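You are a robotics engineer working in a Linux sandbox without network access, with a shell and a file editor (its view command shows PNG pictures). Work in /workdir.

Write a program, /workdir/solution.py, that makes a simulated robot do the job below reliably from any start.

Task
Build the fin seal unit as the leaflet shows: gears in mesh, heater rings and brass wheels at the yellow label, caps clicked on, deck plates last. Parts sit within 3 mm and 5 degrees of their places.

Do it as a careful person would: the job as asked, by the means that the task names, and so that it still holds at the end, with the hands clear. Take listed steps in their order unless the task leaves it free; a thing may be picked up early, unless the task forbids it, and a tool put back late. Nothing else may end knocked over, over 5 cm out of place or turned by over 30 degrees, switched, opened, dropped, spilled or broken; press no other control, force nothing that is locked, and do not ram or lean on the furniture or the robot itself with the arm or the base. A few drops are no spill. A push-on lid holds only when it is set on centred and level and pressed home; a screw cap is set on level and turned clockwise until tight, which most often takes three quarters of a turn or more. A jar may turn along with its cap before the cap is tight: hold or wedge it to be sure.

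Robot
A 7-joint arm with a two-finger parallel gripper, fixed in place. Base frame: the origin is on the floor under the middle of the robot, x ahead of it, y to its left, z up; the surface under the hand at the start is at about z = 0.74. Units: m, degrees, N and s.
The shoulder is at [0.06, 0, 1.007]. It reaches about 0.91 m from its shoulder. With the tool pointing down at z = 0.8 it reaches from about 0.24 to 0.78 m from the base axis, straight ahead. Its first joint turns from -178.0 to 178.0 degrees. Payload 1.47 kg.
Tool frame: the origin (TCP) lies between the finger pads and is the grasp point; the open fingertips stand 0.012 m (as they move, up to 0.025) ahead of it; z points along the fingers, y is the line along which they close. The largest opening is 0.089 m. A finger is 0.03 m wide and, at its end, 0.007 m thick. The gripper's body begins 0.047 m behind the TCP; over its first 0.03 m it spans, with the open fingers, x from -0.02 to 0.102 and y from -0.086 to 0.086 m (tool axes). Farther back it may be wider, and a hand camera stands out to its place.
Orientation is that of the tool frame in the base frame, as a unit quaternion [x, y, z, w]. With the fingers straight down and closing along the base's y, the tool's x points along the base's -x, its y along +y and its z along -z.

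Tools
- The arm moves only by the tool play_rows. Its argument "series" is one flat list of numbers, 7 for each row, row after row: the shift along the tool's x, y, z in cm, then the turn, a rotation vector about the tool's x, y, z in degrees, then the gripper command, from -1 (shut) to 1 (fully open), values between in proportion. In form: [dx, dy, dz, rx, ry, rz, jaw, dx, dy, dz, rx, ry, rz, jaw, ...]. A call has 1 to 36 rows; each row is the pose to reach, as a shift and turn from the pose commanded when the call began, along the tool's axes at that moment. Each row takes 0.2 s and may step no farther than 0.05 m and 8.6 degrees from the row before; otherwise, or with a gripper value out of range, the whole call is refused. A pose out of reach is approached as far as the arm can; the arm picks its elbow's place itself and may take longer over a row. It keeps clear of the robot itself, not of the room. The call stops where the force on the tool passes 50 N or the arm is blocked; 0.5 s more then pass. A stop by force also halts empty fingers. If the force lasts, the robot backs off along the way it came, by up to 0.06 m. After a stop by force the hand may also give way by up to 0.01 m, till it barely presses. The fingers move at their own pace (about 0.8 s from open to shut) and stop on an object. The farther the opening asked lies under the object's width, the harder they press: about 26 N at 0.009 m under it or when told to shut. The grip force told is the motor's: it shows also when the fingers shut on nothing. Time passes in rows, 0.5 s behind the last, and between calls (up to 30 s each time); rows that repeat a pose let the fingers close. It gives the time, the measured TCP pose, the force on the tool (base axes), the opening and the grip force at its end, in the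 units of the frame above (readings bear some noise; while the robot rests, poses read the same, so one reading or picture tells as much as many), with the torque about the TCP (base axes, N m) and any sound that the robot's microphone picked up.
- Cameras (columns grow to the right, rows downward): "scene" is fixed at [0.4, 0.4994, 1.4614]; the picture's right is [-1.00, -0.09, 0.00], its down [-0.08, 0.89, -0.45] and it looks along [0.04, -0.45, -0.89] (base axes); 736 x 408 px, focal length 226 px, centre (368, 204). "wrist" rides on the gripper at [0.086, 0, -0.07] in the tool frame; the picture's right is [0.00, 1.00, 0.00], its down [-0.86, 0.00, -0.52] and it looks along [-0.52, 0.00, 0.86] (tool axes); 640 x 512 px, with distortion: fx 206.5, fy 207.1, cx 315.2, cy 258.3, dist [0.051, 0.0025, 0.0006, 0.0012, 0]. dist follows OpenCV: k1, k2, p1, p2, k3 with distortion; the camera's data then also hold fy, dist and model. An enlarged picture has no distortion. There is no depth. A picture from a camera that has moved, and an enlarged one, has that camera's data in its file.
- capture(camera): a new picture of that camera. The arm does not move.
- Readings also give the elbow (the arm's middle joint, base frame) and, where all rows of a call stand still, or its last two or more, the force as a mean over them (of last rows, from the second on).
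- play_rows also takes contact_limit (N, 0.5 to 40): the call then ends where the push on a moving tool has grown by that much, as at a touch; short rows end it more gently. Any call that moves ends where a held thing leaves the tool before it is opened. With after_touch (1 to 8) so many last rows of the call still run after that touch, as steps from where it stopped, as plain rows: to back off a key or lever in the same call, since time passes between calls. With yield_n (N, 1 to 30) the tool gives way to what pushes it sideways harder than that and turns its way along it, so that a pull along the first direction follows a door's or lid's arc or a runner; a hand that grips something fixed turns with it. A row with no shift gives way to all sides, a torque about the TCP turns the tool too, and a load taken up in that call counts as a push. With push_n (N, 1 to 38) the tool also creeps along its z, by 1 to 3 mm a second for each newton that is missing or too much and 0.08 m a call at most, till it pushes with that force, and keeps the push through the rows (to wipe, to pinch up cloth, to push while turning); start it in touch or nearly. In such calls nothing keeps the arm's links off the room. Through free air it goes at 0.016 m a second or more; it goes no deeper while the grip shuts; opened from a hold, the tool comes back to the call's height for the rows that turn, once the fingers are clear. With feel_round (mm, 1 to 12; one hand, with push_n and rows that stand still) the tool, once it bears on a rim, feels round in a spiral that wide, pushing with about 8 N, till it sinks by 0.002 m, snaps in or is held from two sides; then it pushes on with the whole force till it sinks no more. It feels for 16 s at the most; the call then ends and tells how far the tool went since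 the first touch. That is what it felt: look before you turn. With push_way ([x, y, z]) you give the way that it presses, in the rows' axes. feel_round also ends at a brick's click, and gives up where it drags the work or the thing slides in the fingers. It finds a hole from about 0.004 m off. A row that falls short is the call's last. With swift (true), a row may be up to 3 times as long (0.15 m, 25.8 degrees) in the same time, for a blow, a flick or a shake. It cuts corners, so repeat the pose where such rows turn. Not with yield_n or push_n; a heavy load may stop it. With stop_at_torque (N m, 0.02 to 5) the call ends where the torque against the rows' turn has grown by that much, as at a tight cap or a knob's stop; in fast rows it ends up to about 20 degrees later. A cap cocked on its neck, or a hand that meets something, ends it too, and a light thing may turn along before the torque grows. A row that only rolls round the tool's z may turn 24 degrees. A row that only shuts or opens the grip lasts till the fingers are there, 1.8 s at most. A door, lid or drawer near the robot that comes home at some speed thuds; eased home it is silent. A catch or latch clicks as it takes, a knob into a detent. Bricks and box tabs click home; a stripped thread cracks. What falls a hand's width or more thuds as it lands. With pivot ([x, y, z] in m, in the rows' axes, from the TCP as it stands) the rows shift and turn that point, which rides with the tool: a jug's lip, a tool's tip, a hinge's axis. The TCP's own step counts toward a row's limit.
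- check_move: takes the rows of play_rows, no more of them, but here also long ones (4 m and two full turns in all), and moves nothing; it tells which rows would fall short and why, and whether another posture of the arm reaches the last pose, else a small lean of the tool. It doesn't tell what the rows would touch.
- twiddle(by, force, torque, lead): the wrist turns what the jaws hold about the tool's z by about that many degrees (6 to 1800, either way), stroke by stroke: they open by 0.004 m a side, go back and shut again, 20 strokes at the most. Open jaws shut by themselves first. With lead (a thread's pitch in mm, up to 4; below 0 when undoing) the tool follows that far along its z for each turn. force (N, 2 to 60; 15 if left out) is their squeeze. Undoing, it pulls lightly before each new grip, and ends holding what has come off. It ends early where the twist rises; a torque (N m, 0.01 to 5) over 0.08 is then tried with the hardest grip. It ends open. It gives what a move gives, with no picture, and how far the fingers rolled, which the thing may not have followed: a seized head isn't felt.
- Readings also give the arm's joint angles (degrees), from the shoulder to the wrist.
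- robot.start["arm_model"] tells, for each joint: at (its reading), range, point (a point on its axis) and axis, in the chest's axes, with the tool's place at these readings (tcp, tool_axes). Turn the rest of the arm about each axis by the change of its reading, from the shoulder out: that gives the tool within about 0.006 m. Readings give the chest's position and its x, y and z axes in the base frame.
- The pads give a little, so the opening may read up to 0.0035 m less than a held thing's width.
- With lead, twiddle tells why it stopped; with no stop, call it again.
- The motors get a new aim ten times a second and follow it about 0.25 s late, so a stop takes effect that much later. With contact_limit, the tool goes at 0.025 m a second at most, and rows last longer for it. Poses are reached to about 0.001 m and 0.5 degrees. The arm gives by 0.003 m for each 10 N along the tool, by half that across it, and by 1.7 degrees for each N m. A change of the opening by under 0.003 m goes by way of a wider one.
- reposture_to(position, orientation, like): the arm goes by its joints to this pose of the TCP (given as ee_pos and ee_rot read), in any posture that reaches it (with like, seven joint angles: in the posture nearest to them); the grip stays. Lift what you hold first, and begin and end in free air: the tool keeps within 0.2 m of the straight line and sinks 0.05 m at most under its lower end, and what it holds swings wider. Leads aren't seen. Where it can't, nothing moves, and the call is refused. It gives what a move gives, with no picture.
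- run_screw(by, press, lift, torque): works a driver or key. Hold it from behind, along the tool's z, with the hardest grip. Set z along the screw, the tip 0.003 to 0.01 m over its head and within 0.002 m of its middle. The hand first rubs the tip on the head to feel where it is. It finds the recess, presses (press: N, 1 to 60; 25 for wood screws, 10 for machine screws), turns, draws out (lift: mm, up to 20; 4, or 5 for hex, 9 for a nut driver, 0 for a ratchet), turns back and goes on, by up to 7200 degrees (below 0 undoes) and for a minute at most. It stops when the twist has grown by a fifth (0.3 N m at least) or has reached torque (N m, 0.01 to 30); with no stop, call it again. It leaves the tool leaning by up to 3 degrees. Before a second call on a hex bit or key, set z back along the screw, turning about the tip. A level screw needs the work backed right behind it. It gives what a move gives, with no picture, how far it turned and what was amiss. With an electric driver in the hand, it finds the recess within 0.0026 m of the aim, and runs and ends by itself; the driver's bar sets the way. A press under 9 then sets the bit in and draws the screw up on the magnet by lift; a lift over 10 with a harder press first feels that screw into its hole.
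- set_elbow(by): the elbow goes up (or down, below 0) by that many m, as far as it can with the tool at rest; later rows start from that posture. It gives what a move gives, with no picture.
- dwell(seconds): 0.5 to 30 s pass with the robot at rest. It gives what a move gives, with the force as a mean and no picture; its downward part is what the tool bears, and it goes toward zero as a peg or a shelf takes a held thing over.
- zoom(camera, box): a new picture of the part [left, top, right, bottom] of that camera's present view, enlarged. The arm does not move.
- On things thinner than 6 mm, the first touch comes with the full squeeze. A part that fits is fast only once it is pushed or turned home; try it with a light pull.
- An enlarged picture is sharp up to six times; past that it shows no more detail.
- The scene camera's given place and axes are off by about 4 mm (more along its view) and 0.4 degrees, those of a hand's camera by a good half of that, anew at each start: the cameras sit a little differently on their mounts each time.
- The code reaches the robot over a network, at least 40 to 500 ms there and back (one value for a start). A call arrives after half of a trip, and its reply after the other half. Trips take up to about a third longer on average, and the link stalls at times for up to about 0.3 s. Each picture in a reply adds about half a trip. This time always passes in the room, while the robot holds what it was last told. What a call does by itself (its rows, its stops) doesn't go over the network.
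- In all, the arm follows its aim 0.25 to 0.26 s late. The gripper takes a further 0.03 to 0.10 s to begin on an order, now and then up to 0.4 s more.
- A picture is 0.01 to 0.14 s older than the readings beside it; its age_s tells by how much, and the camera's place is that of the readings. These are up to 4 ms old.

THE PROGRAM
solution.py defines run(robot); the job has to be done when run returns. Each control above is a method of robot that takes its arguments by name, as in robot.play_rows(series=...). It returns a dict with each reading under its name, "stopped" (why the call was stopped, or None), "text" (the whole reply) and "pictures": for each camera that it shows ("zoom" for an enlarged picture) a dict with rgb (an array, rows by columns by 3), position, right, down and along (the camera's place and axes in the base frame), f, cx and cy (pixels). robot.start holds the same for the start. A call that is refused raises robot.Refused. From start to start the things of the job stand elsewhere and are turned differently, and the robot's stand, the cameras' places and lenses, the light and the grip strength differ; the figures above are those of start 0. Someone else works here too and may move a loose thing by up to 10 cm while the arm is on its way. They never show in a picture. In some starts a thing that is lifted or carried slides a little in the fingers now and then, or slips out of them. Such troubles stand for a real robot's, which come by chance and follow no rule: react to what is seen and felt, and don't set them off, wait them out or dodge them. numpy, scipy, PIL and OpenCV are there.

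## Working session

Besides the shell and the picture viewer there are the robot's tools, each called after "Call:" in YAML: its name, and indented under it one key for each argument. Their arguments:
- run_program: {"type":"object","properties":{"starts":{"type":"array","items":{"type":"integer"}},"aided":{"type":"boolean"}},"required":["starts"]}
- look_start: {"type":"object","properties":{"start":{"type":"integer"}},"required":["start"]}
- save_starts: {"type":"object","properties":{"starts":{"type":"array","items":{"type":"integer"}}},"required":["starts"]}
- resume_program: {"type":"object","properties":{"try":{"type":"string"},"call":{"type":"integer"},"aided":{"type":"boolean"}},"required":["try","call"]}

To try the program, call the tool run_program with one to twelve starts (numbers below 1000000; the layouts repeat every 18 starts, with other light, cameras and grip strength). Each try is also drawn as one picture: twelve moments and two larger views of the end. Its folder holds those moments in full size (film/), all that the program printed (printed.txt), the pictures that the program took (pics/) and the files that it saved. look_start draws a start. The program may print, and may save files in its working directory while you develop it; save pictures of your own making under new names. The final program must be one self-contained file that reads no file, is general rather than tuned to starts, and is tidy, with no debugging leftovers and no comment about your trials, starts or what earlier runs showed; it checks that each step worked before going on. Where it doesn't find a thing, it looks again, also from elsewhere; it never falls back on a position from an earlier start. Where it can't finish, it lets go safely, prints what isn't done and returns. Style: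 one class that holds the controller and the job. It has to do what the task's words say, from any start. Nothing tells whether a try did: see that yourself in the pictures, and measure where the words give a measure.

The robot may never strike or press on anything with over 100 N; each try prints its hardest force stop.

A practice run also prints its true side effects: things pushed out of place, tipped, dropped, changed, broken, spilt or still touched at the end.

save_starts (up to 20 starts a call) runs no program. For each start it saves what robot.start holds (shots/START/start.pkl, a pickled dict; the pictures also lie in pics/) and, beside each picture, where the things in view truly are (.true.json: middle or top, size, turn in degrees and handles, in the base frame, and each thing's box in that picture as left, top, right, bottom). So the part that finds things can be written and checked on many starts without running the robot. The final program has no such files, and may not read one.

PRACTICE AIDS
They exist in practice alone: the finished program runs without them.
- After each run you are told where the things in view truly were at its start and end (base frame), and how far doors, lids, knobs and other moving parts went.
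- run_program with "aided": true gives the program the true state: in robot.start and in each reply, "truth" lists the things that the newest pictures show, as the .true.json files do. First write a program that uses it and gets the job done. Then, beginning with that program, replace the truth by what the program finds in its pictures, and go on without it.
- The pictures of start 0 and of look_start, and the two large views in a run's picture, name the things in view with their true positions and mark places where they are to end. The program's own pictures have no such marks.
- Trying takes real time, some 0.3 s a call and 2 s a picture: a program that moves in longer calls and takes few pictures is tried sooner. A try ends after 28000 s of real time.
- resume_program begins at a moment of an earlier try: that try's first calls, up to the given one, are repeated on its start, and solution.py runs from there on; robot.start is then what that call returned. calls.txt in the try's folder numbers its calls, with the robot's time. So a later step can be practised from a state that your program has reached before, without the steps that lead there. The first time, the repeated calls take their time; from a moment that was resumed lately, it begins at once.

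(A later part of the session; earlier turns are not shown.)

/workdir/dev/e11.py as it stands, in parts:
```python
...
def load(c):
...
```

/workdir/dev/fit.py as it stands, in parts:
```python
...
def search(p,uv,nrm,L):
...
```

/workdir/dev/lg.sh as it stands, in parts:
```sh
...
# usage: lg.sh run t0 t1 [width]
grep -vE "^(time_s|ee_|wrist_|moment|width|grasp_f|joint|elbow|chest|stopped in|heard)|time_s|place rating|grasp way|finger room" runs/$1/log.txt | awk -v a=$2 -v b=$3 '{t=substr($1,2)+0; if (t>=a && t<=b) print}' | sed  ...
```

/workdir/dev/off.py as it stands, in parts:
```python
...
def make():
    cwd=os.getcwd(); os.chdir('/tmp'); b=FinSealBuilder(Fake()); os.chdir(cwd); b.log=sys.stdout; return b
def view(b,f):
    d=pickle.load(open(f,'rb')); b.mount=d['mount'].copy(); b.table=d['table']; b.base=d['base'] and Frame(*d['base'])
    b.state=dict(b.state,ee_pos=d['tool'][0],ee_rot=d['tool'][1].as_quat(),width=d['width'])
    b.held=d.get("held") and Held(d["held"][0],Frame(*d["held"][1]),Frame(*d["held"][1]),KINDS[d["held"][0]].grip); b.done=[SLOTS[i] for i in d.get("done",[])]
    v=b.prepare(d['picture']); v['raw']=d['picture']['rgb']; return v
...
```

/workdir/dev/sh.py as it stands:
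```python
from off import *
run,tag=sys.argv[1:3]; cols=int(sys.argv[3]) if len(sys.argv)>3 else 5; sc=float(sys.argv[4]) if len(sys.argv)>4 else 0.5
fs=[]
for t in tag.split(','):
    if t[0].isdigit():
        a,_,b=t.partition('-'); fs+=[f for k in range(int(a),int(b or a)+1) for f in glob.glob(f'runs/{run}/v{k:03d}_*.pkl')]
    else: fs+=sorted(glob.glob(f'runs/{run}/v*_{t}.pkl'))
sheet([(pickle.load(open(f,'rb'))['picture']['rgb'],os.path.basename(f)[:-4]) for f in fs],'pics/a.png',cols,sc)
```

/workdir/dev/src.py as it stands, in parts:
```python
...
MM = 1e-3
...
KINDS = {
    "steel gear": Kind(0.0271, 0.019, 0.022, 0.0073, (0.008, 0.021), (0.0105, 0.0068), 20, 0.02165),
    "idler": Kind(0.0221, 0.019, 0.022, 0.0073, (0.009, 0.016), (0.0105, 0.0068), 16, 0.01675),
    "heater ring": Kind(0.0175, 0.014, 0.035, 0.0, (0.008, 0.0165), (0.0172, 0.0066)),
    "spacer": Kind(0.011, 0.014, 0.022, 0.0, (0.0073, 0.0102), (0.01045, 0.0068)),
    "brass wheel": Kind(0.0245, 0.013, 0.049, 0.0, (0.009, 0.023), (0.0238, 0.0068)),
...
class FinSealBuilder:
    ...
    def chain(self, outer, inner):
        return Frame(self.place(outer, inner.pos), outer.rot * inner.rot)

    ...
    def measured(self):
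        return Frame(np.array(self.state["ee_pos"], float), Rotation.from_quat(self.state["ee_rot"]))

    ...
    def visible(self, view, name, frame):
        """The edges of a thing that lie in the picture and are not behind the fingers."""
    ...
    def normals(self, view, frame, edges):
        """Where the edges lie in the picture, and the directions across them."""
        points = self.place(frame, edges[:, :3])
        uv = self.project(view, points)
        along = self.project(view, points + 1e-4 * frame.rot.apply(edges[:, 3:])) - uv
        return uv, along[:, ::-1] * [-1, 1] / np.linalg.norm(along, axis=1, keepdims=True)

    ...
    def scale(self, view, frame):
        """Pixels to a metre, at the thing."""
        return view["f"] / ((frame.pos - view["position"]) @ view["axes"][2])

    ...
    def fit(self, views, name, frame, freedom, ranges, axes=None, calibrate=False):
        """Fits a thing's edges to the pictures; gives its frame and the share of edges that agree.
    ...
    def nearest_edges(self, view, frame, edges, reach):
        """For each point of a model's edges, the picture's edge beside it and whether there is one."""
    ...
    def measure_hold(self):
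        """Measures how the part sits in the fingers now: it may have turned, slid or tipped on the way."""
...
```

```bash
cd /workdir && grep -h " press " runs/01[2-8]*/log.txt | cut -c1-110 | awk '{print}' | grep False; echo; grep -h " press " runs/01[68]*/log.txt | grep True | cut -c1-110 | head -24; grep -h "snap" runs/018_start1016/log.txt | cut -c1-300 | head -3; awk '$0 ~ /10(1[5-9]|2[0-9]|3[0-6])\./' runs/018_start1016/calls.txt | cut -c1-200 | head -30; ls runs/018_start1016 | grep -v pkl
```

```text
[660s p104]   press [ 45.12 -23.12  93.54] [-2.8, 1.1, 10.0] False
[654s p129]   press [-44.42 -26.91  93.83] [-4.4, -2.7, 10.0] False
[711s p138]   press [-44.59  22.33  92.13] [-7.1, -3.3, 13.0] False
[712s p138]   press [-44.39  22.44  91.03] [-7.7, -3.2, 16.0] False
[588s p106]   press [ 46.59 -21.44  89.68] [-1.9, -5.0, 13.3] False
[589s p106]   press [ 46.58 -21.59  89.58] [-3.1, -8.6, 20.5] False
[562s p111]   press [ 44.51 -25.15  92.23] [-0.3, 1.0, 8.9] False
[628s p104]   press [-45.67 -24.7   91.71] [-8.1, -4.8, 13.6] False
[628s p104]   press [-45.67 -24.7   91.71] [-9.7, -8.1, 20.3] False
[1124s p170]   press [45.28 24.78 92.28] [-2.7, 1.0, 9.4] False
[622s p97]   press [ 45.56 -25.87  93.03] [-3.7, 1.6, 9.9] False
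[688s p102]   press [-45.73 -25.58  90.89] [-9.3, 2.1, 10.8] False
[746s p114]   press [ 45.1  -22.23  91.82] [-9.1, 0.3, 13.3] False
[1603s p205]   press [44.95 26.91 93.03] [-4.4, 0.6, 5.8] False
[1604s p205]   press [45.05 27.02 92.73] [-9.1, 2.1, 12.7] False
[1858s p235]   press [-44.69 -23.41  91.53] [-8.3, 0.9, 14.2] False
[1858s p235]   press [-44.99 -23.31  90.93] [-11.8, 1.2, 19.6] False
[1421s p213]   press [-45.24  24.66  91.69] [-3.2, 0.7, 9.4] False
[1022s p140]   press [ 43.96 -22.98  92.54] [-9.1, 2.6, 10.8] False
[1023s p140]   press [ 43.58 -22.17  91.04] [-9.6, 3.4, 16.4] False
[1034s p141]   press [ 43.93 -24.18 102.04] [-7.7, 0.9, 14.3] False
[1035s p141]   press [ 43.93 -24.08 101.94] [-11.0, 1.4, 22.0] False

[775s p114]   press [ 45.87 -24.76  92.48] [-6.8, -1.3, 11.3] True
[807s p119]   press [45.45 25.37 91.78] [-6.6, -1.4, 12.4] True
[842s p124]   press [-44.16 -24.87  91.88] [-4.2, 0.2, 10.9] True
[577s p102]   press [ 44.59 -24.27  92.29] [-6.0, -0.2, 13.1] True
[637s p110]   press [45.25 24.63 92.09] [-3.1, -0.1, 11.1] True
[693s p120]   press [-45.15  25.53  92.19] [-6.0, -2.0, 9.7] True
[689s p95]   press [ 44.73 -25.54  92.03] [-6.5, 1.6, 11.3] True
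[732s p100]   press [44.89 24.08 92.43] [-6.6, 1.7, 9.1] True
[766s p105]   press [-45.25 -24.88  91.73] [-7.2, 1.4, 10.7] True
[800s p110]   press [-45.39  25.4   91.83] [-5.3, 0.8, 10.7] True
[808s p124]   press [ 45.2  -25.28  90.77] [-9.4, -6.0, 11.0] True
[860s p132]   press [44.89 24.74 91.77] [-6.3, -4.1, 12.4] True
[917s p140]   press [-44.65 -26.64  92.67] [-9.1, -5.5, 14.2] True
[946s p145]   press [-45.2   25.49  92.37] [-6.7, -3.6, 12.3] True
[721s p112]   press [-44.52 -24.79  92.42] [-7.3, 2.5, 12.3] True
[777s p120]   press [-44.41  24.91  91.02] [-6.6, 1.9, 11.0] True
[834s p118]   press [ 45.61 -24.66  91.52] [-5.4, -4.8, 11.3] True
[893s p126]   press [45.48 24.52 92.32] [-2.5, -4.1, 11.1] True
[927s p131]   press [-44.67 -23.5   92.22] [-5.0, -5.6, 11.1] True
[806s p132]   press [ 44.95 -24.79  91.51] [-0.9, 2.1, 9.5] True
[863s p140]   press [44.53 25.93 91.51] [-3.3, 1.0, 11.3] True
[896s p145]   press [-45.16 -25.36  91.51] [-3.1, -0.7, 10.1] True
[930s p150]   press [-45.43  25.52  92.01] [-4.0, -0.2, 11.1] True
[548s p93]   press [ 45.06 -24.73  91.71] [-2.0, -5.3, 10.2] True
[1229s p164]    stopped: stopped in row 1: the force on the tool changed by as much as was asked; the commanded pose now lies on the row's line, as far along as the tool got heard snap F [0.3, 1.2, -1.4] [675.5 -78.7 830.3] [-10.0, 37.2, 3.5, 87.6, -2.4, 55.2, -34.3]
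[1264s p169]    stopped: None heard snap F [-8.5, 0.3, 12.8] [621.6   9.7 830.9] [3.9, 26.6, -3.2, 104.8, 1.8, 48.7, 14.5]
[1374s p183]    stopped: None heard snap F [-6.8, -0.1, 11.2] [672.   10.5 831.3] [6.4, 35.6, -6.8, 90.4, 5.0, 54.1, 14.1]
514 1019.4 s play_rows
515 1020.8 s play_rows
516 1021.9 s play_rows
517 1022.9 s play_rows
518 1025.0 s play_rows
519 1026.2 s play_rows
520 1026.5 s zoom
521 1029.3 s play_rows
522 1031.2 s play_rows
523 1032.2 s play_rows
524 1033.7 s play_rows
525 1034.7 s play_rows
526 1035.9 s play_rows
calls.txt
film
film.png
log.txt
pics
printed.txt
solution.py
```

```bash
cd /workdir && python3 dev/sh.py 018_start1016 140-141 2 1.0; python3 - <<'EOF'
import pickle,glob
for k in (141,200,230):
    for f in glob.glob(f'runs/018_start1016/v{k:03d}_*.pkl'):
        d=pickle.load(open(f,'rb')); print(f)
        for t in d['truth'] or []:
            if 'cap' in t['name']: print(t)
EOF
```

```text
runs/018_start1016/v141_is_seated.pkl
runs/018_start1016/v200_hunt.pkl
runs/018_start1016/v230_hunt.pkl
```

View /workdir/pics/a.png

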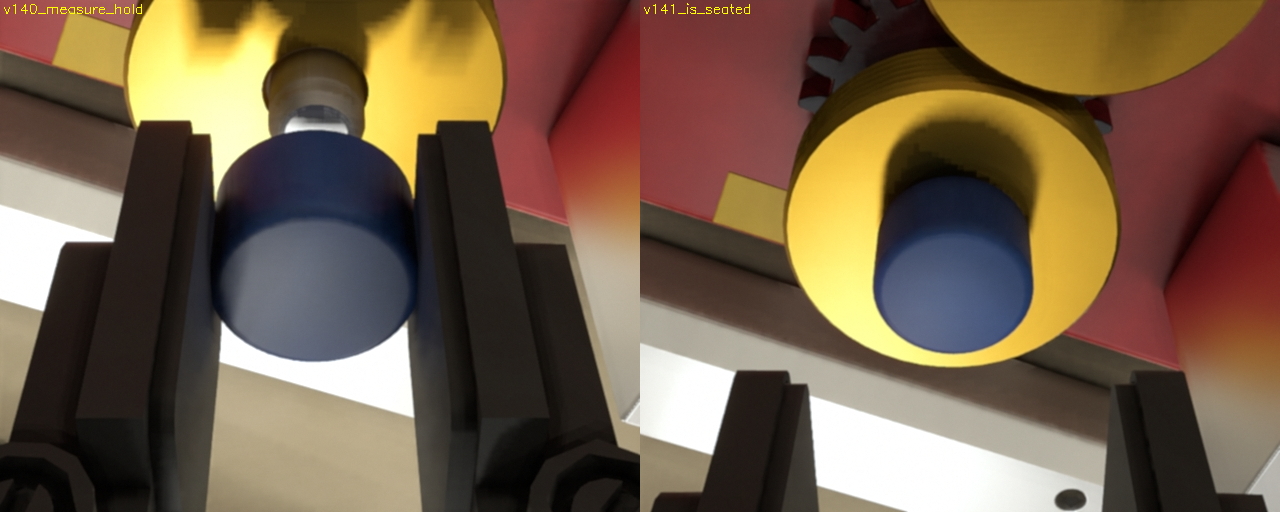

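```bash
cd /workdir && for f in runs/01[1-8]*/log.txt; do python3 - $f <<'EOF'
import sys,re
L=[l.rstrip() for l in open(sys.argv[1]) if re.match(r'\[\d+s',l) and 'rating' not in l and 'finger room' not in l]
for i,l in enumerate(L):
    if ' press ' in l and l.endswith('False') and i+1<len(L) and ' press ' in L[i+1] and L[i+1].endswith('False') and 'seated' not in L[i-1]:
        print('###',sys.argv[1])
        for m in L[i-7:i+8]:
            m=re.sub(r'stopped in row.*got','touch',m)
            if re.search('hold|down|press|seated|snap',m): print(m[:140])
EOF
done; grep -l "not heard" runs/*/printed.txt
```

```text
### runs/011_start45/log.txt
[639s p120] hold 0.56 [ 0.82 -0.42  0.  ] [-0. -0. -0.] w 0.021
[639s p120] hold 0.86 [-0.35 -0.51  1.17] [ 0.    1.73 -0.  ] w 0.021
[644s p120]   down [-0.86  0.44 -0.91] [1.1, 0.9, 1.3] [-0.01, 0.0, -0.02]
[645s p120]   press [44.55 24.92 92.4 ] [0.9, -0.7, 5.3] False
[646s p120]   press [44.43 25.01 92.2 ] [-0.8, -0.6, 8.5] False
[654s p120]    stopped: None heard snap F [-3.2, 0.8, 9.0] [ 747.1 -103.5  841.7] [-10.0, 52.5, 2.5, 59.8, -2.0, 65.7, 164.6]
[654s p120]   press [ 45.19  25.32 102.5 ] [-3.2, 0.8, 9.0] True
### runs/012_start39/log.txt
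[698s p138] hold 0.38 [-0.85 -0.    0.  ] [ 0.  0. -0.] w 0.022
[698s p138] hold 0.58 [-0.91  0.18  0.82] [ 0.    3.24 -0.  ] w 0.022
[704s p138]   down [ 0.34 -0.36 -6.01] [0.6, -0.4, -0.5] [0.02, 0.02, 0.02]
[710s p138]   down [-0.42  0.31 -1.76] [-0.4, -1.0, 2.2] [-0.02, 0.02, 0.02]
[711s p138]   press [-44.59  22.33  92.13] [-7.1, -3.3, 13.0] False
[712s p138]   press [-44.39  22.44  91.03] [-7.7, -3.2, 16.0] False
[720s p138]    stopped: None heard snap F [-4.2, -3.2, 13.2] [595.7 255.3 841.6] [-1.7, 38.1, 35.1, 91.5, -25.2, 60.7, -9.9]
[720s p138]   press [-45.09  23.53 102.13] [-4.2, -3.2, 13.2] True
### runs/012_start43/log.txt
[583s p106] hold 0.32 [-8.91 -0.11 -0.  ] [ 0.  0. -0.] w 0.022
[583s p106] hold 0.755 [-4.81  0.36 -4.12] [0.  0.4 0. ] w 0.022
[587s p106]   down [-0.38  0.   -2.95] [0.3, -1.0, 1.5] [-0.01, -0.01, 0.0]
[588s p106]   press [ 46.59 -21.44  89.68] [-1.9, -5.0, 13.3] False
[589s p106]   press [ 46.58 -21.59  89.58] [-3.1, -8.6, 20.5] False
[600s p106]    stopped: None heard snap F [-3.9, -7.7, 16.3] [431.9 509.9 841.4] [15.3, 54.7, 58.3, 81.6, -47.5, 69.4, -124.4]
[600s p106]   press [ 44.29 -26.27 102.78] [-3.9, -7.7, 16.3] True
### runs/016_start61/log.txt
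[612s p104] hold 0.922 [-3.83 -0.5   2.06] [-0.   -5.57 -0.  ] w 0.022
[616s p104]   down [ 0.4   1.14 -4.62] [-0.3, 0.1, 0.4] [0.0, 0.02, -0.01]
[621s p104]   down [ 0.99  1.23 -4.06] [-1.3, -0.6, 0.8] [-0.04, 0.02, 0.0]
[627s p104]   down [-1.06  0.54  0.66] [-3.6, -1.2, 2.4] [0.01, 0.06, -0.03]
[628s p104]   press [-45.67 -24.7   91.71] [-8.1, -4.8, 13.6] False
[628s p104]   press [-45.67 -24.7   91.71] [-9.7, -8.1, 20.3] False
[631s p105] seated 0.81 [-0.73 -0.24  0.81]
[638s p105]    stopped: None heard snap F [-4.0, -3.9, 13.8] [495.3 447.9 841.3] [52.2, 37.3, -8.2, 85.9, 5.5, 56.9, -87.4]
[638s p105]   press [-43.93 -26.07 103.41] [-4.0, -3.9, 13.8] True
### runs/018_start1012/log.txt
[1591s p205]   down [-0.35  0.29 -6.22] [0.1, 0.0, -0.5] [-0.01, 0.01, 0.02]
[1596s p205]   down [ 0.37  0.1  -5.34] [0.5, 0.2, 0.0] [0.01, 0.03, 0.01]
[1602s p205]   down [-0.88  0.62 -3.3 ] [-1.4, 0.0, 0.0] [-0.02, 0.07, -0.01]
[1603s p205]   press [44.95 26.91 93.03] [-4.4, 0.6, 5.8] False
[1604s p205]   press [45.05 27.02 92.73] [-9.1, 2.1, 12.7] False
[1607s p206] seated 0.797 [-1.08 -0.39  0.8 ]
[1613s p206]    stopped: None heard snap F [-9.0, 3.2, 16.7] [ 640.3 -246.   841.4] [-46.7, 43.1, 32.8, 83.0, -25.2, 61.1, -79.0]
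[1613s p206]   press [ 45.46  26.12 103.83] [-9.0, 3.2, 16.7] True
### runs/018_start1012/log.txt
[1845s p235]   down [-0.15 -0.05 -7.65] [-0.7, 0.1, 0.1] [0.0, -0.02, 0.01]
[1851s p235]   down [-0.13  0.66 -5.95] [-0.2, -0.5, 0.4] [0.01, 0.01, -0.02]
[1857s p235]   down [-1.32  0.44 -1.79] [-1.4, 0.7, 1.8] [-0.01, 0.02, 0.0]
[1858s p235]   press [-44.69 -23.41  91.53] [-8.3, 0.9, 14.2] False
[1858s p235]   press [-44.99 -23.31  90.93] [-11.8, 1.2, 19.6] False
[1862s p236] seated 0.862 [-0.85 -0.29  0.81]
[1870s p236]    stopped: None heard snap F [-7.2, 1.6, 16.8] [ 590.5 -156.1  841.3] [-28.1, 24.5, 13.0, 107.0, -7.2, 49.0, -81.4]
[1870s p236]   press [-43.87 -24.7  103.73] [-7.2, 1.6, 16.8] True
### runs/018_start1016/log.txt
[1008s p140] hold 0.765 [-0.55 -0.06  0.  ] [-0.  0.  0.] w 0.022
[1008s p140] hold 0.962 [-0.53  0.52  0.87] [0.   3.25 0.  ] w 0.022
[1015s p140]   down [-0.21 -0.17 -6.61] [-0.1, 0.2, 0.2] [0.03, 0.04, -0.01]
[1021s p140]   down [-0.39 -0.36 -1.69] [-2.6, 2.1, 1.7] [0.08, 0.06, 0.02]
[1022s p140]   press [ 43.96 -22.98  92.54] [-9.1, 2.6, 10.8] False
[1023s p140]   press [ 43.58 -22.17  91.04] [-9.6, 3.4, 16.4] False
[1026s p141] seated 0.915 [-0.68 -0.03 -0.16]
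[1034s p141]   press [ 43.93 -24.18 102.04] [-7.7, 0.9, 14.3] False
[1035s p141]   press [ 43.93 -24.08 101.94] [-11.0, 1.4, 22.0] False
runs/018_start1016/printed.txt
```

```bash
cd /workdir && cat > dev/e20.py <<'EOF'
import sys,re,glob,numpy as np
rows=[]
for f in sorted(glob.glob('runs/'+sys.argv[1]+'/log.txt')):
    L=[l.rstrip() for l in open(f) if re.match(r'\[\d+s',l)]
    name=None; i=0
    nums=lambda l:[float(x) for x in re.findall(r'-?\d+\.?\d*',l.split(']',1)[1])]
    for i,l in enumerate(L):
        m=re.search(r"== Slot\(name='([a-z ]+)'",l)
        if m: name=m.group(1)
        if ' hold ' in l and ' hold ' in L[i+1]:
            a,b=nums(l),nums(L[i+1]); rest=[]
            for m in L[i+2:]:
                if ' hold ' in m or '==' in m or 'TROUBLE' in m: break
                rest.append(m)
            downs=[nums(m)[2] for m in rest if '  down' in m]; seat=[nums(m)[3] for m in rest if 'seated' in m]
            snap=next((k for k,m in enumerate([m for m in rest if ' press ' in m]) if m.endswith('True')),-1 if any('snap' in m for m in rest) else 9)
            rows.append((name,f.split('/')[1],l.split(']')[0][1:],a[0],a[1],b[0],b[1],b[3],b[5],downs,snap,seat))
for r in rows:
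    if r[0]==sys.argv[2] and (r[5]>r[3]+0.15 or len(r[9])>1 or (r[0]=='cap' and r[10]>0)): print(r[1],r[2],'lev %.2f x%.1f | free %.2f x%.1f z%.1f tip%.1f'%r[3:9],'USED' if r[5]>r[3]+0.15 else '    ',r[9:])
c=[r for r in rows if r[0]==sys.argv[2]]; print(len(c))
lv=[r for r in c if r[5]<=r[3]+0.15]; print('level n',len(lv),'tip',np.percentile([r[8] for r in lv],[5,25,50,75,95]),'z',np.percentile([r[7] for r in lv],[5,50,95]),'seat z',np.percentile([r[11][0] for r in lv if r[11]],[0,5,50,95,100]))
EOF
python3 dev/e20.py '01[2-8]*' cap
```

```text
012_start36 652s p104 lev 0.83 x-0.7 | free 0.76 x-0.6 z0.1 tip2.5      ([-1.88], 1, [])
012_start36 689s p110 lev 0.47 x-0.4 | free 0.85 x-0.7 z0.7 tip2.5 USED ([-5.34, -1.24], 0, [])
012_start39 564s p114 lev 0.49 x-0.2 | free 0.86 x-0.4 z0.6 tip2.2 USED ([-1.57], 0, [])
012_start39 620s p123 lev 0.62 x-0.3 | free 0.78 x-0.2 z0.1 tip1.6 USED ([-1.78], 0, [])
012_start39 648s p129 lev 0.70 x-0.2 | free 0.84 x-0.1 z0.1 tip3.5      ([-1.68], 1, [])
012_start39 698s p138 lev 0.38 x-0.8 | free 0.58 x-0.9 z0.8 tip3.2 USED ([-6.01, -1.76], 2, [])
012_start41 690s p127 lev 0.57 x-0.5 | free 0.79 x-0.5 z0.4 tip2.0 USED ([-0.27], -1, [])
012_start41 747s p136 lev 0.42 x1.4 | free 0.82 x0.8 z1.1 tip2.0 USED ([-0.62], 0, [])
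012_start41 808s p145 lev 0.63 x-1.0 | free 0.82 x-0.9 z0.2 tip1.9 USED ([-1.59], 0, [])
012_start43 583s p106 lev 0.32 x-8.9 | free 0.76 x-4.8 z-4.1 tip0.4 USED ([-2.95], 2, [])
012_start43 621s p112 lev 0.37 x-1.9 | free 0.74 x-0.9 z-0.6 tip2.0 USED ([-1.22], -1, [])
012_start48 558s p111 lev 0.78 x-1.0 | free 0.82 x-1.0 z0.2 tip1.3      ([-1.69], 1, [])
012_start48 609s p120 lev 0.69 x-0.6 | free 0.85 x-0.5 z0.1 tip1.7 USED ([-0.58], -1, [])
016_start57 910s p140 lev 0.79 x-0.3 | free 0.98 x-1.6 z1.9 tip2.7 USED ([-0.09], 0, [-0.31])
016_start61 596s p103 lev 0.76 x-1.7 | free 0.92 x-2.7 z1.8 tip2.8 USED ([-7.11, -6.5, -6.45], 9, [])
016_start61 612s p104 lev 0.72 x-1.6 | free 0.92 x-3.8 z2.1 tip-5.6 USED ([-4.62, -4.06, 0.66], 2, [0.81])
016_start62 1119s p170 lev 0.90 x-0.4 | free 0.92 x-0.2 z0.0 tip1.4      ([-1.89], 1, [0.68])
016_start63 618s p97 lev 0.88 x-0.8 | free 0.90 x-0.7 z0.0 tip1.3      ([-1.79], 1, [0.83])
016_start64 669s p102 lev 0.90 x-0.6 | free 0.92 x-0.6 z0.1 tip0.3      ([-7.2, -5.5, -2.2], 1, [0.14])
016_start65 727s p114 lev 0.78 x-1.6 | free 1.00 x-2.4 z1.5 tip2.7 USED ([-7.46, -6.95, -1.11], 1, [-0.47])
016_start65 1088s p165 lev 0.80 x-1.1 | free 0.92 x-1.2 z0.8 tip2.3      ([-8.7, -2.5], 0, [0.72])
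018_start1012 1465s p190 lev 0.74 x-1.1 | free 0.96 x-1.6 z1.4 tip2.8 USED ([-7.74, -6.88, -6.48], 9, [])
018_start1012 1483s p191 lev 0.78 x-0.9 | free 0.98 x-1.7 z0.4 tip-3.9 USED ([-1.37], 0, [0.24])
018_start1012 1588s p205 lev 0.71 x-1.0 | free 0.98 x-2.2 z2.1 tip2.1 USED ([-6.22, -5.34, -3.3], 2, [0.8])
018_start1012 1840s p235 lev 0.75 x-1.5 | free 0.98 x-1.3 z0.7 tip2.7 USED ([-7.65, -5.95, -1.79], 2, [0.81])
018_start1014 1388s p208 lev 0.79 x0.2 | free 0.98 x0.2 z0.2 tip2.6 USED ([-1.82], 0, [0.04])
018_start1014 1417s p213 lev 0.90 x0.5 | free 0.98 x0.4 z0.4 tip2.4      ([-2.19], 1, [0.32])
018_start1016 1008s p140 lev 0.77 x-0.6 | free 0.96 x-0.5 z0.9 tip3.2 USED ([-6.61, -1.69], 9, [-0.16])
88
level n 68 tip [0.366  1.7825 2.045  2.43   3.496 ] z [-0.3765  0.275   0.946 ] seat z [-0.44   0.03   0.57   1.195  1.43 ]
```

```bash
cd /workdir && for n in "steel gear" idler "heater ring" spacer "brass wheel" "green wheel" "deck plate"; do echo "## $n"; python3 dev/e20.py '01[68]*' "$n" | cut -c1-150; done
```

```text
## steel gear
016_start54 272s p44 lev 0.91 x-0.9 | free 0.91 x-0.4 z-0.7 tip-0.0      ([-10.23, 0.17], 9, [0.57])
016_start57 214s p35 lev 0.96 x0.2 | free 0.95 x0.5 z-0.4 tip-0.0      ([-7.93, -7.63, -0.13], 9, [0.64])
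016_start64 105s p21 lev 0.95 x0.0 | free 0.94 x0.3 z-0.5 tip-0.1      ([-7.82, 0.18], 9, [0.56])
016_start64 152s p26 lev 0.94 x-0.4 | free 0.93 x-0.4 z0.0 tip-0.1      ([-53.59, 0.01], 9, [0.4])
016_start64 188s p31 lev 0.98 x-0.6 | free 0.97 x-0.7 z0.1 tip0.1      ([-52.89, -53.39, -44.49], 9, [])
016_start64 206s p32 lev 0.79 x-0.4 | free 0.97 x-1.2 z0.0 tip-3.1 USED ([0.2], 9, [0.66])
016_start65 206s p34 lev 0.95 x-0.1 | free 0.95 x0.3 z-0.5 tip0.0      ([-55.12, -55.02, 0.18], 9, [0.74])
018_start1012 189s p32 lev 0.92 x-0.3 | free 0.93 x-0.0 z-0.5 tip-0.2      ([-55.32, -55.12, -54.92], 9, [])
018_start1016 172s p27 lev 0.98 x-0.5 | free 0.96 x-0.0 z-0.8 tip-0.5      ([-7.82, -0.32], 9, [-0.17])
65
level n 64 tip [-0.54   -0.3975 -0.21   -0.0925  0.087 ] z [-0.8   -0.335  0.091] seat z [-0.48   -0.094   0.39    0.7875  1.16  ]
## idler
016_start54 402s p64 lev 0.90 x-0.5 | free 0.88 x0.2 z-0.9 tip-0.2      ([-22.82, -23.02, -22.92], 9, [])
016_start57 394s p60 lev 0.93 x0.0 | free 0.92 x0.5 z-0.4 tip0.1      ([-7.61, -1.21], 9, [1.28])
018_start1016 281s p42 lev 0.84 x-2.0 | free 0.88 x-0.9 z-1.0 tip0.7      ([-7.31, 0.19], 9, [1.46])
16
level n 16 tip [-0.24   -0.075   0.075   0.2075  0.4825] z [-0.9725 -0.505  -0.18  ] seat z [0.85  0.871 1.05  1.478 1.52 ]
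## heater ring
016_start56 288s p44 lev 0.98 x-2.0 | free 0.96 x-0.4 z-1.3 tip1.3      ([-36.3, -35.8, -0.1], 9, [1.25])
016_start59 447s p65 lev 0.92 x-0.7 | free 0.76 x-1.1 z1.5 tip1.9      ([-34.4, -34.1, -33.4], 9, [])
016_start59 467s p66 lev 0.80 x-1.0 | free 0.84 x-6.2 z3.3 tip-6.0      ([-16.69, -15.29, -5.69], 9, [])
016_start62 419s p62 lev 0.99 x-0.7 | free 0.97 x0.1 z-0.8 tip0.8      ([-34.41, -0.11], 9, [1.75])
016_start63 259s p43 lev 0.88 x-0.2 | free 0.85 x-6.0 z5.0 tip-4.0      ([-35.59, -36.19, -3.89], 9, [])
018_start1014 466s p73 lev 0.90 x-0.7 | free 0.89 x-2.8 z2.0 tip-0.5      ([-34.19, -33.59, 0.01], 9, [1.81])
33
level n 33 tip [-4.372 -2.03   0.67   0.85   1.242] z [-0.76   0.04   4.884] seat z [0.32   0.516  1.33   1.9875 2.03  ]
## spacer
016_start56 378s p54 lev 0.99 x0.4 | free 0.99 x1.4 z-1.4 tip-0.7      ([-35.82, -35.02, -35.12], 9, [])
016_start61 402s p68 lev 0.99 x0.4 | free 0.99 x0.3 z0.1 tip-0.2      ([-35.2, -0.1], 9, [0.36])
016_start64 379s p59 lev 0.99 x0.3 | free 0.99 x0.4 z-0.1 tip0.2      ([-12.99, 0.11], 9, [0.61])
016_start64 413s p64 lev 0.99 x-0.5 | free 0.99 x0.2 z-0.8 tip-0.2      ([-35.23, -0.63], 9, [0.65])
018_start1012 573s p88 lev 0.96 x-0.5 | free 0.95 x0.2 z-0.7 tip0.1      ([-34.52, 0.18], 9, [0.2])
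018_start1012 650s p99 lev 0.99 x-0.1 | free 0.98 x0.5 z-0.7 tip0.1      ([-35.62, 0.28], 9, [0.43])
018_start1014 599s p90 lev 0.99 x-0.1 | free 0.98 x0.3 z-0.4 tip0.2      ([-34.42, 0.08], 9, [0.51])
31
level n 31 tip [-0.68  -0.26   0.     0.14   0.355] z [-1.27  -0.7   -0.025] seat z [0.2    0.236  0.605  0.8965 1.05  ]
## brass wheel
016_start57 683s p104 lev 0.95 x0.2 | free 0.95 x0.7 z-0.7 tip-0.2      ([-12.94, -0.34], 9, [1.05])
016_start60 596s p96 lev 0.97 x-0.7 | free 0.98 x-0.1 z-0.8 tip-0.2      ([-20.94, -19.74, -16.34], 9, [])
016_start60 612s p97 lev 0.55 x0.5 | free 0.97 x-1.0 z-1.2 tip-9.9 USED ([], 9, [])
016_start62 621s p90 lev 0.77 x1.8 | free 0.94 x0.0 z2.0 tip-0.5 USED ([-0.15], 9, [1.05])
018_start1014 940s p143 lev 0.93 x0.6 | free 0.94 x0.7 z-0.2 tip-0.2      ([-21.54, -16.34, -14.74], 9, [])
018_start1014 958s p144 lev 0.70 x-0.0 | free 0.99 x-0.3 z-0.6 tip-3.4 USED ([-0.46], 9, [0.72])
018_start1016 749s p104 lev 0.64 x4.7 | free 0.97 x0.1 z4.6 tip-0.1 USED ([-0.65], 9, [0.96])
018_start1016 903s p125 lev 0.95 x-0.7 | free 0.95 x0.3 z-1.0 tip-0.1      ([-19.92, 0.08], 9, [1.19])
33
level n 29 tip [-0.372 -0.19  -0.04   0.05   0.214] z [-1.006 -0.42  -0.084] seat z [0.14  0.289 0.68  1.134 1.19 ]
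## green wheel
016_start54 677s p103 lev 0.91 x-0.5 | free 0.91 x0.4 z-1.3 tip0.1      ([-20.04, -20.34, -19.44], 9, [])
016_start54 695s p104 lev 0.77 x0.1 | free 0.94 x0.0 z-0.5 tip-1.3 USED ([-0.66], 9, [1.15])
016_start54 727s p109 lev 0.95 x-0.4 | free 0.96 x0.5 z-1.1 tip-0.0      ([-20.28, -9.18, -0.08], 9, [1.3])
016_start64 508s p79 lev 0.95 x-0.7 | free 0.96 x0.2 z-0.9 tip0.1      ([-19.84, -0.44], 9, [1.04])
016_start64 540s p84 lev 0.84 x0.1 | free 0.99 x0.8 z-1.2 tip-0.5      ([-20.53, -18.53, 0.07], 9, [1.21])
018_start1012 768s p117 lev 1.00 x0.2 | free 0.99 x0.5 z-0.7 tip-0.3      ([-20.97, -20.47, -19.17], 9, [])
018_start1012 784s p118 lev 0.94 x0.0 | free 0.99 x0.5 z-0.9 tip-0.3      ([-21.86, -21.96, -21.16], 9, [])
018_start1012 802s p119 lev 0.95 x0.2 | free 0.99 x0.7 z-0.9 tip-0.3      ([-19.95, -0.05], 9, [1.01])
018_start1012 835s p124 lev 0.98 x0.0 | free 0.98 x0.4 z-0.5 tip0.1      ([-19.76, -20.86, 0.24], 9, [1.33])
33
level n 32 tip [-2.1995 -0.36   -0.01    0.1225  0.3415] z [-1.232 -0.84  -0.084] seat z [-0.26   0.908  1.31   1.632  1.68 ]
## deck plate
016_start57 973s p151 lev 0.36 x-0.7 | free 0.59 x-0.2 z3.1 tip0.4 USED ([-1.15], 9, [0.03])
016_start59 1014s p145 lev 0.61 x-0.5 | free 0.63 x-0.4 z1.1 tip1.1      ([-5.6, -2.9, -0.5], 9, [-0.07])
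016_start59 1060s p151 lev 0.65 x-0.1 | free 0.67 x-0.3 z-0.1 tip0.3      ([-2.79, -0.09], 9, [0.62])
016_start61 690s p115 lev 0.43 x0.0 | free 0.71 x0.4 z-1.6 tip-1.6 USED ([-1.32], 9, [-0.53])
016_start63 848s p134 lev 0.72 x0.6 | free 0.75 x0.5 z0.4 tip0.6      ([-3.84, -2.94, -2.14], 9, [0.12])
016_start64 769s p116 lev 0.58 x0.3 | free 0.78 x0.4 z-1.6 tip-1.6 USED ([-7.2, -1.3], 9, [-0.25])
016_start65 1122s p171 lev 0.61 x0.6 | free 0.77 x0.8 z-1.6 tip-1.2 USED ([-1.51], 9, [-0.11])
018_start1012 1987s p256 lev 0.75 x0.6 | free 0.77 x0.7 z1.2 tip0.4      ([-3.84, -1.94], 9, [0.35])
27
level n 23 tip [-0.867 -0.71  -0.33   0.37   1.051] z [-1.485 -0.29   1.082] seat z [-0.63  -0.474  0.12   0.494  0.62 ]
```

```bash
cd /workdir && cat > dev/e21.py <<'EOF'
from off import *
b=make(); b.log=io.StringIO()
V=[]
for f in sorted(glob.glob('runs/01[68]*/v*_measure_hold.pkl')):
    d=pickle.load(open(f,'rb'))
    if d['held'][0]=='cap': V.append(f)
V=V[::2]; print(len(V))
orig=b.edges
# residuals per edge point, for a level fit
R=[]
for f in V:
    v=view(b,f); tool=b.measured(); fr=b.chain(tool,b.held.frame)
    fr,sh=b.fit([v],'cap',fr,(2*MM,0.5*MM,0.05*MM,0,0,0),(2*MM,MM,0.7*MM,0.5*MM),tool.rot)
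    if sh<0.7: continue
    e=b.visible(v,'cap',fr); uv,n=b.normals(v,fr,e); found,_,ok=b.nearest_edges(v,fr,e,1.2*MM)
    miss=((found-uv)*n).sum(1)/b.scale(v,fr)*1000
    p=tool.rot.inv().apply(fr.rot.apply(e[:,:3]*[1,1,0])); a=np.degrees(np.arctan2(abs(p[:,1]),p[:,0]))
    R+=list(np.c_[a,e[:,2]>0.005,miss,ok])
R=np.array(R)
for top in (1,0):
    for a0 in range(0,180,20):
        m=(R[:,1]==top)&(R[:,0]>=a0)&(R[:,0]<a0+20)
        if m.sum()>5: print(top,a0,m.sum(),'ok %.2f'%R[m,3].mean(),np.round(np.percentile(R[m&(R[:,3]>0),2],[10,50,90]),2))
EOF
python3 dev/e21.py
```

```text
31
1 0 155 ok 1.00 [-0.64 -0.33  0.05]
1 20 155 ok 0.74 [-0.92 -0.47  0.07]
1 40 155 ok 0.79 [-0.69 -0.23  0.21]
1 60 100 ok 1.00 [-0.48  0.2   0.78]
1 80 36 ok 1.00 [-0.36  0.1   0.27]
1 100 103 ok 0.99 [-0.14  0.03  0.15]
1 120 155 ok 0.99 [-0.25 -0.06  0.04]
1 140 155 ok 0.98 [-0.28 -0.11  0.01]
1 160 155 ok 1.00 [-0.26 -0.12 -0.  ]
0 0 121 ok 0.98 [-0.18 -0.07  0.05]
0 20 121 ok 0.98 [-0.21 -0.06  0.01]
0 40 122 ok 1.00 [-0.18 -0.04  0.04]
0 60 55 ok 0.91 [-0.09  0.03  0.26]
```

```bash
cd /workdir && cat > dev/e21.py <<'EOF'
from off import *
import re
b=make()
V=[]
for f in sorted(glob.glob('runs/01[68]*/v*_measure_hold.pkl')):
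    d=pickle.load(open(f,'rb'))
    if d['held'][0]=='cap': V.append(f)
V=V[::2]; print(len(V))
for h,r in ((13.5,10.5),(13.2,10.7),(13.0,10.8),(13.0,10.9),(12.8,10.9)):
    KINDS['cap']=KINDS['cap']._replace(height=h*MM,rims=(r*MM,)); R=[]
    for f in V:
        v=view(b,f); b.look=lambda *a:v; b.log=io.StringIO()
        try: b.measure_hold()
        except Trouble: pass
        L=b.log.getvalue().splitlines(); nums=lambda l:[float(x) for x in re.findall(r'-?\d+\.?\d*',l.split(']',1)[1])]
        a,c=nums(L[0]),nums(L[1]); R.append([a[0],a[1],c[0],c[1],c[3],c[5],c[0]-a[0]])
    R=np.array(R); print(h,r); print(np.round(np.percentile(R,[10,50,90],axis=0),2))
EOF
python3 dev/e21.py
```

```text
31
13.5 10.5
[[ 0.78 -1.05  0.9  -1.56 -0.14  1.41 -0.02]
 [ 0.9  -0.4   0.94 -0.42  0.28  2.26  0.04]
 [ 0.94  0.02  0.98  0.16  1.48  2.95  0.19]]
13.2 10.7
[[ 0.67 -1.21  0.88 -0.87 -0.45  1.84  0.  ]
 [ 0.86 -0.44  0.92 -0.2   0.08  3.14  0.06]
 [ 0.9  -0.01  0.98  0.4   0.71  4.48  0.24]]
13.0 10.8
[[ 0.76 -1.13  0.85 -0.8  -1.01  2.02 -0.02]
 [ 0.85 -0.42  0.92  0.19 -0.26  3.88  0.06]
 [ 0.92  0.01  0.96  0.71  0.4   4.82  0.15]]
13.0 10.9
[[ 0.74 -1.06  0.85 -0.88 -0.89  2.43 -0.02]
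 [ 0.83 -0.37  0.92  0.18 -0.17  4.39  0.09]
 [ 0.92  0.07  0.94  0.69  0.7   5.04  0.22]]
12.8 10.9
[[ 0.76 -1.06  0.84 -0.27 -1.37  2.32 -0.04]
 [ 0.83 -0.47  0.9   0.49 -0.69  4.23  0.08]
 [ 0.91 -0.04  0.96  1.06  0.22  5.26  0.15]]
```

```bash
cd /workdir && sed -i 's/for h,r in .*/for h,r in ((13.5,10.3),(13.8,10.3),(14,10.2),(14,10.4),(14.2,10.1)):/' dev/e21.py && python3 dev/e21.py
```

```text
31
13.5 10.3
[[ 0.9  -1.02  0.91 -1.23 -0.6   0.27 -0.02]
 [ 0.94 -0.45  0.94 -0.18 -0.1   1.32  0.  ]
 [ 0.98 -0.06  0.98  0.39  0.84  2.87  0.04]]
13.8 10.3
[[ 0.9  -0.98  0.92 -1.96  0.3   0.05 -0.02]
 [ 0.94 -0.42  0.94 -0.99  0.8   0.64  0.01]
 [ 0.98  0.09  0.98 -0.62  1.83  1.43  0.06]]
14 10.2
[[ 0.9  -0.79  0.93 -2.48  0.79 -0.65 -0.02]
 [ 0.94 -0.27  0.96 -1.43  1.32  0.08  0.02]
 [ 0.98  0.34  1.   -0.93  1.94  1.07  0.06]]
14 10.4
[[ 0.78 -0.99  0.91 -2.4   1.16  0.21 -0.02]
 [ 0.9  -0.34  0.96 -1.41  1.63  1.03  0.04]
 [ 0.96  0.4   0.98 -0.85  2.53  2.56  0.2 ]]
14.2 10.1
[[ 0.89 -0.67  0.92 -2.81  1.16 -1.37 -0.02]
 [ 0.94 -0.07  0.96 -1.83  1.67 -0.66  0.02]
 [ 0.96  0.56  1.   -1.08  2.43  0.53  0.11]]
```

```bash
cd /workdir && grep -vE "^(time_s|ee_|wrist_|moment|width|grasp_f|joint|elbow|chest|stopped in|heard)|time_s" runs/018_start1016/log.txt | awk '{t=substr($1,2)+0; if (t>=1400) print}' | sed -e 's/stopped in row/row/; s/the force on the tool changed.*tool got/touch/' | cut -c1-170 | grep -v "lying.* 0\.[01][0-9]* \[" | sed -n '1,200p' | grep -A200 "DROP deck" | head -75
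```

```text
[1478s p192] DROP deck plate False [-246.64   47.62  140.  ] None
[1478s p192] TROUBLE dropped on purpose
[1493s p196] lying deck plate 0.9650446 1.012 0.664 [661.71 239.87 749.51] lean 1.053 False
[1524s p198]    mend [-49.9, -13.5, 43.7, 123.6, 10.2, 66.8, -48.3]
[1528s p198]    posture None [-2.8, 4.5, 0.0, 102.8, 0.2, 73.0, -40.1]
[1534s p200] lying deck plate 0.95598507 1.007 0.626 [440.8  -51.32 749.39] lean 0.049 False
[1534s p200] grasp way [-91.67   0.  ] rating 7.872 r 0.384
[1534s p200] finger room [98.94 92.07 90.22 84.08 77.46 88.33 86.42]
[1534s p200] grasp way [-91.67   0.  ] rating 7.872 r 0.384
[1534s p200] finger room [98.94 92.07 90.22 84.08 77.46 88.33 86.42]
[1534s p200] grasp way [-91.67   0.  ] rating 7.872 r 0.384
[1549s p201] sight [('steel', 0.63, 450, 44), ('deck ', 0.88, 440, -51)]
[1549s p201] grasp way [-91.52   0.  ] rating 7.985 r 0.384
[1556s p202] measured deck plate 0.92 [440.44 -51.34 739.26] -99.177 moved [-0.01 -0.02  0.  ]
[1561s p202] gripped 0.012 28.0 [-0.6, -0.6, 0.9] [0.14, -0.05, -0.04] [-0.9   0.4   0.52]
[1561s p202] place rating 7.936 -85.428 0.636 [20. 20. 20. 20. 20. 20. 20.] lean 0.003
[1565s p203] base 0.473 [0.6  0.25 0.  ] -0.544
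[1565s p203] place rating 7.954 -85.428 0.636 [20. 20. 20. 20. 20. 20. 20.] lean 0.003
[1567s p204] hold 0.693 [ 0.32  0.03 -0.01] [-0.  0.  0.] w 0.012
[1567s p204] hold 0.759 [ 0.28 -0.17 -1.95] [ 0. -1. -0.] w 0.012
[1572s p204] over [ 0.37  0.22 -0.64] [-7.5, 38.2, 6.0, 80.5, -4.0, 61.5, 87.6]
[1573s p204]   down [-0.06 -0.61  0.34] [-3.3, -1.8, 1.2] [-0.05, 0.05, 0.03]
[1576s p205] seated 0.881 [0.55 0.57 0.5 ]
[1576s p205] == Slot(name='deck plate', xy=(0.0, -0.028059999999999998), z=0.08, turn=180)
[1576s p205] grasp way [-84.07   0.  ] rating 7.938 r 0.648
[1576s p205] finger room [136.19 133.1  132.7  128.32 120.7   44.19  89.42]
[1576s p205] grasp way [-84.07   0.  ] rating 7.938 r 0.648
[1580s p206] sight [('steel', 0.47, 610, 323), ('deck ', 0.9, 662, 240)]
[1580s p206] grasp way [-84.04   0.  ] rating 7.942 r 0.648
[1587s p207] measured deck plate 0.945 [661.96 239.72 739.26] -62.258 moved [ 0.24 -0.13  0.  ]
[1593s p207] gripped 0.012 27.6 [-0.8, 0.0, 0.3] [0.04, 0.07, 0.06] [ 0.36  1.05 -0.28]
[1593s p207] place rating 7.409 95.313 0.542 [20. 20. 20. 20. 20. 20. 20.] lean 0.003
[1597s p207]    stopped: row 9: the held thing left the tool; the commanded pose is now the measured one heard thud F [0.8, -1.8, -0.2] [669.3 143.9 880.3] [-2.7, 36.7, 2
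[1597s p207] TROUBLE the deck plate slipped out of the fingers
[1614s p211] lying deck plate 0.9603522 0.997 0.674 [672.29 191.51 749.61] lean 2.0 False
[1614s p211] grasp way [124.05   0.  ] rating 7.644 r 0.642
[1614s p211] finger room [91.19 85.83 85.49 78.59 65.54 62.04 40.83]
[1614s p211] grasp way [124.05   0.  ] rating 7.644 r 0.642
[1614s p211]    mend [-20.5, 32.0, 51.4, 82.2, -25.1, 77.4, -116.3]
[1644s p211]    posture None [13.1, 4.4, 4.0, 103.0, -0.6, 72.7, -131.0]
[1647s p212] sight [('deck ', 0.88, 673, 192)]
[1647s p212] grasp way [124.06   0.  ] rating 7.668 r 0.643
[1654s p213] measured deck plate 0.916 [672.76 191.7  739.26] -38.658 moved [-0.34  0.1   0.  ]
[1661s p213] gripped 0.012 27.9 [0.2, -0.4, -0.4] [0.02, 0.01, -0.03] [-0.83  0.3  -0.08]
[1661s p213] place rating 7.323 -84.619 0.543 [20. 20. 20. 20. 20. 20. 20.] lean 0.003
[1667s p213]    stopped: row 18: the held thing left the tool; the commanded pose is now the measured one heard None F [0.9, -0.3, 0.1] [653.6  65.6 879.5] [22.9, 30.5, -
[1667s p213] TROUBLE the deck plate slipped out of the fingers
[1684s p217] lying deck plate 0.9325491 0.922 0.66 [646.33 150.41 749.61] lean 0.439 False
[1684s p217] grasp way [0.09 0.  ] rating -5.202 r 0.606
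[1684s p217] finger room [20.15 13.33 24.51 14.21 -9.09 -4.09 10.27]
[1684s p217] grasp way [0.09 0.  ] rating -5.202 r 0.606
[1684s p217]    mend [43.5, 24.3, -50.5, 91.4, 19.4, 73.6, 118.6]
[1702s p217]    posture None [1.4, 4.2, 1.4, 103.3, -0.4, 72.6, 131.5]
[1707s p218] sight [('deck ', 0.89, 647, 150)]
[1707s p218] grasp way [0.11 0.  ] rating -4.906 r 0.606
[1714s p219] measured deck plate 0.785 [646.71 150.3  739.26] -165.559 moved [ 0.06 -0.04  0.  ]
[1719s p219]    stopped: row 1: touch heard None F [-0.7, 0.6, 0.9] [650.8 132.1 790.1] [0.1, 39.0, 15.3, 93.4, -13.0, 49.2, 6.2]
[1719s p219] TROUBLE the fingers met something beside the deck plate
[1726s p220]    mend [-15.4, 23.9, 41.6, 88.8, -16.1, 73.5, -121.0]
[1730s p220]    posture None [17.0, 4.3, 1.0, 103.2, 0.1, 72.6, -131.5]
[1740s p223] lying deck plate 0.9422903 0.981 0.605 [646.61 150.3  749.83] lean 1.581 False
[1740s p223] grasp way [0.13 0.  ] rating -7.329 r 0.606
[1740s p223] finger room [20.02 13.23 24.34 14.16 -9.27 -4.27 10.26]
[1740s p223] grasp way [0.13 0.  ] rating -7.329 r 0.606
[1740s p223]    mend [43.2, 23.3, -40.4, 88.8, 15.6, 73.6, 121.3]
[1756s p223]    posture None [10.3, 4.2, 0.4, 103.3, 0.0, 72.5, 131.3]
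[1761s p224] sight [('deck ', 0.9, 647, 150)]
[1761s p224] grasp way [0.11 0.  ] rating -6.924 r 0.606
[1768s p225] measured deck plate 0.865 [646.73 150.4  739.26] -165.565 moved [-0.04  0.06  0.  ]
[1772s p225]    stopped: row 1: touch heard None F [0.0, 0.7, 0.0] [651.8 132.8 789.6] [2.9, 38.9, 12.0, 93.1, -10.3, 49.1, 4.6]
[1772s p225] TROUBLE the fingers met something beside the deck plate
[1791s p229] lying deck plate 0.9419647 1.035 0.548 [646.25 152.66 755.73] lean 17.108 True
[1818s p233] lying deck plate 0.9423746 0.984 0.603 [646.65 150.41 750.26] lean 1.967 False
[1818s p233] nudge 86.891 [-114.68 -119.94   32.41] 210.0 0.0 [-25.   43.3   0. ]
[1846s p233] at stray [ 0.48 -0.24  0.43] [-19.9, 21.9, 28.6, 128.0, -18.4, 33.7, -98.9]
```

```bash
cd /workdir && cp dev/src.py dev/src_v4.py && grep -h "finger room" runs/01[678]*/log.txt | sed 's/.*room \[//; s/\]//' | awk '{m=99; for(i=3;i<=NF;i++) if($i<m) m=$i; if (m<3) print}' | sort | uniq | head -20
python3 - <<'EOF'
import re,glob,numpy as np
# forearm pitch from logged joint angles and tool heights: check a simple elbow-up model
import pickle
s=pickle.load(open('/workdir/shots/0/start.pkl','rb')); m=s['arm_model']
for k in m: print(k, np.round(np.array(m[k]),4).tolist())
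EOF
```

```text
 3.85 -0.9  14.4   5.02 -0.4  -4.73 34.02
 4.11 -0.9  14.96  5.75 -0.4  -5.45 34.02
20.02 13.23 24.34 14.16 -9.27 -4.27 10.26
20.15 13.33 24.51 14.21 -9.09 -4.09 10.27
at [-36.73, -3.31, 0.42, 113.43, 0.03, 69.87, 143.71]
range [[-175.0, 175.0], [-116.0, 118.0], [-175.0, 175.0], [-3.0, 181.0], [-175.0, 175.0], [-95.0, 178.0], [-175.0, 175.0]]
point [[0.06, 0.0, 0.0], [0.06, 0.0, 0.0], [0.0464, 0.0101, 0.2925], [0.0887, -0.0209, 0.2955], [0.3693, -0.2271, 0.2505], [0.3693, -0.2271, 0.2505], [0.4306, -0.2722, 0.1535]]
axis [[0.0, 0.0, 1.0], [0.598, 0.8015, 0.0], [-0.0463, 0.0345, 0.9983], [0.5921, 0.8059, -0.0004], [0.7566, -0.5561, -0.3441], [0.5922, 0.8058, 0.0], [0.0001, -0.0001, -1.0]]Traceback (most recent call last):
    return bound(*args, **kwds)
numpy._core._exceptions._UFuncOutputCastingError: Cannot cast ufunc 'multiply' output from dtype('float64') to dtype('bool') with casting rule 'same_kind'

During handling of the above exception, another exception occurred:

Traceback (most recent call last):
  File "<stdin>", line 5, in <module>
numpy._core._exceptions._UFuncOutputCastingError: Cannot cast ufunc 'multiply' output from dtype('float64') to dtype('bool') with casting rule 'same_kind'
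```

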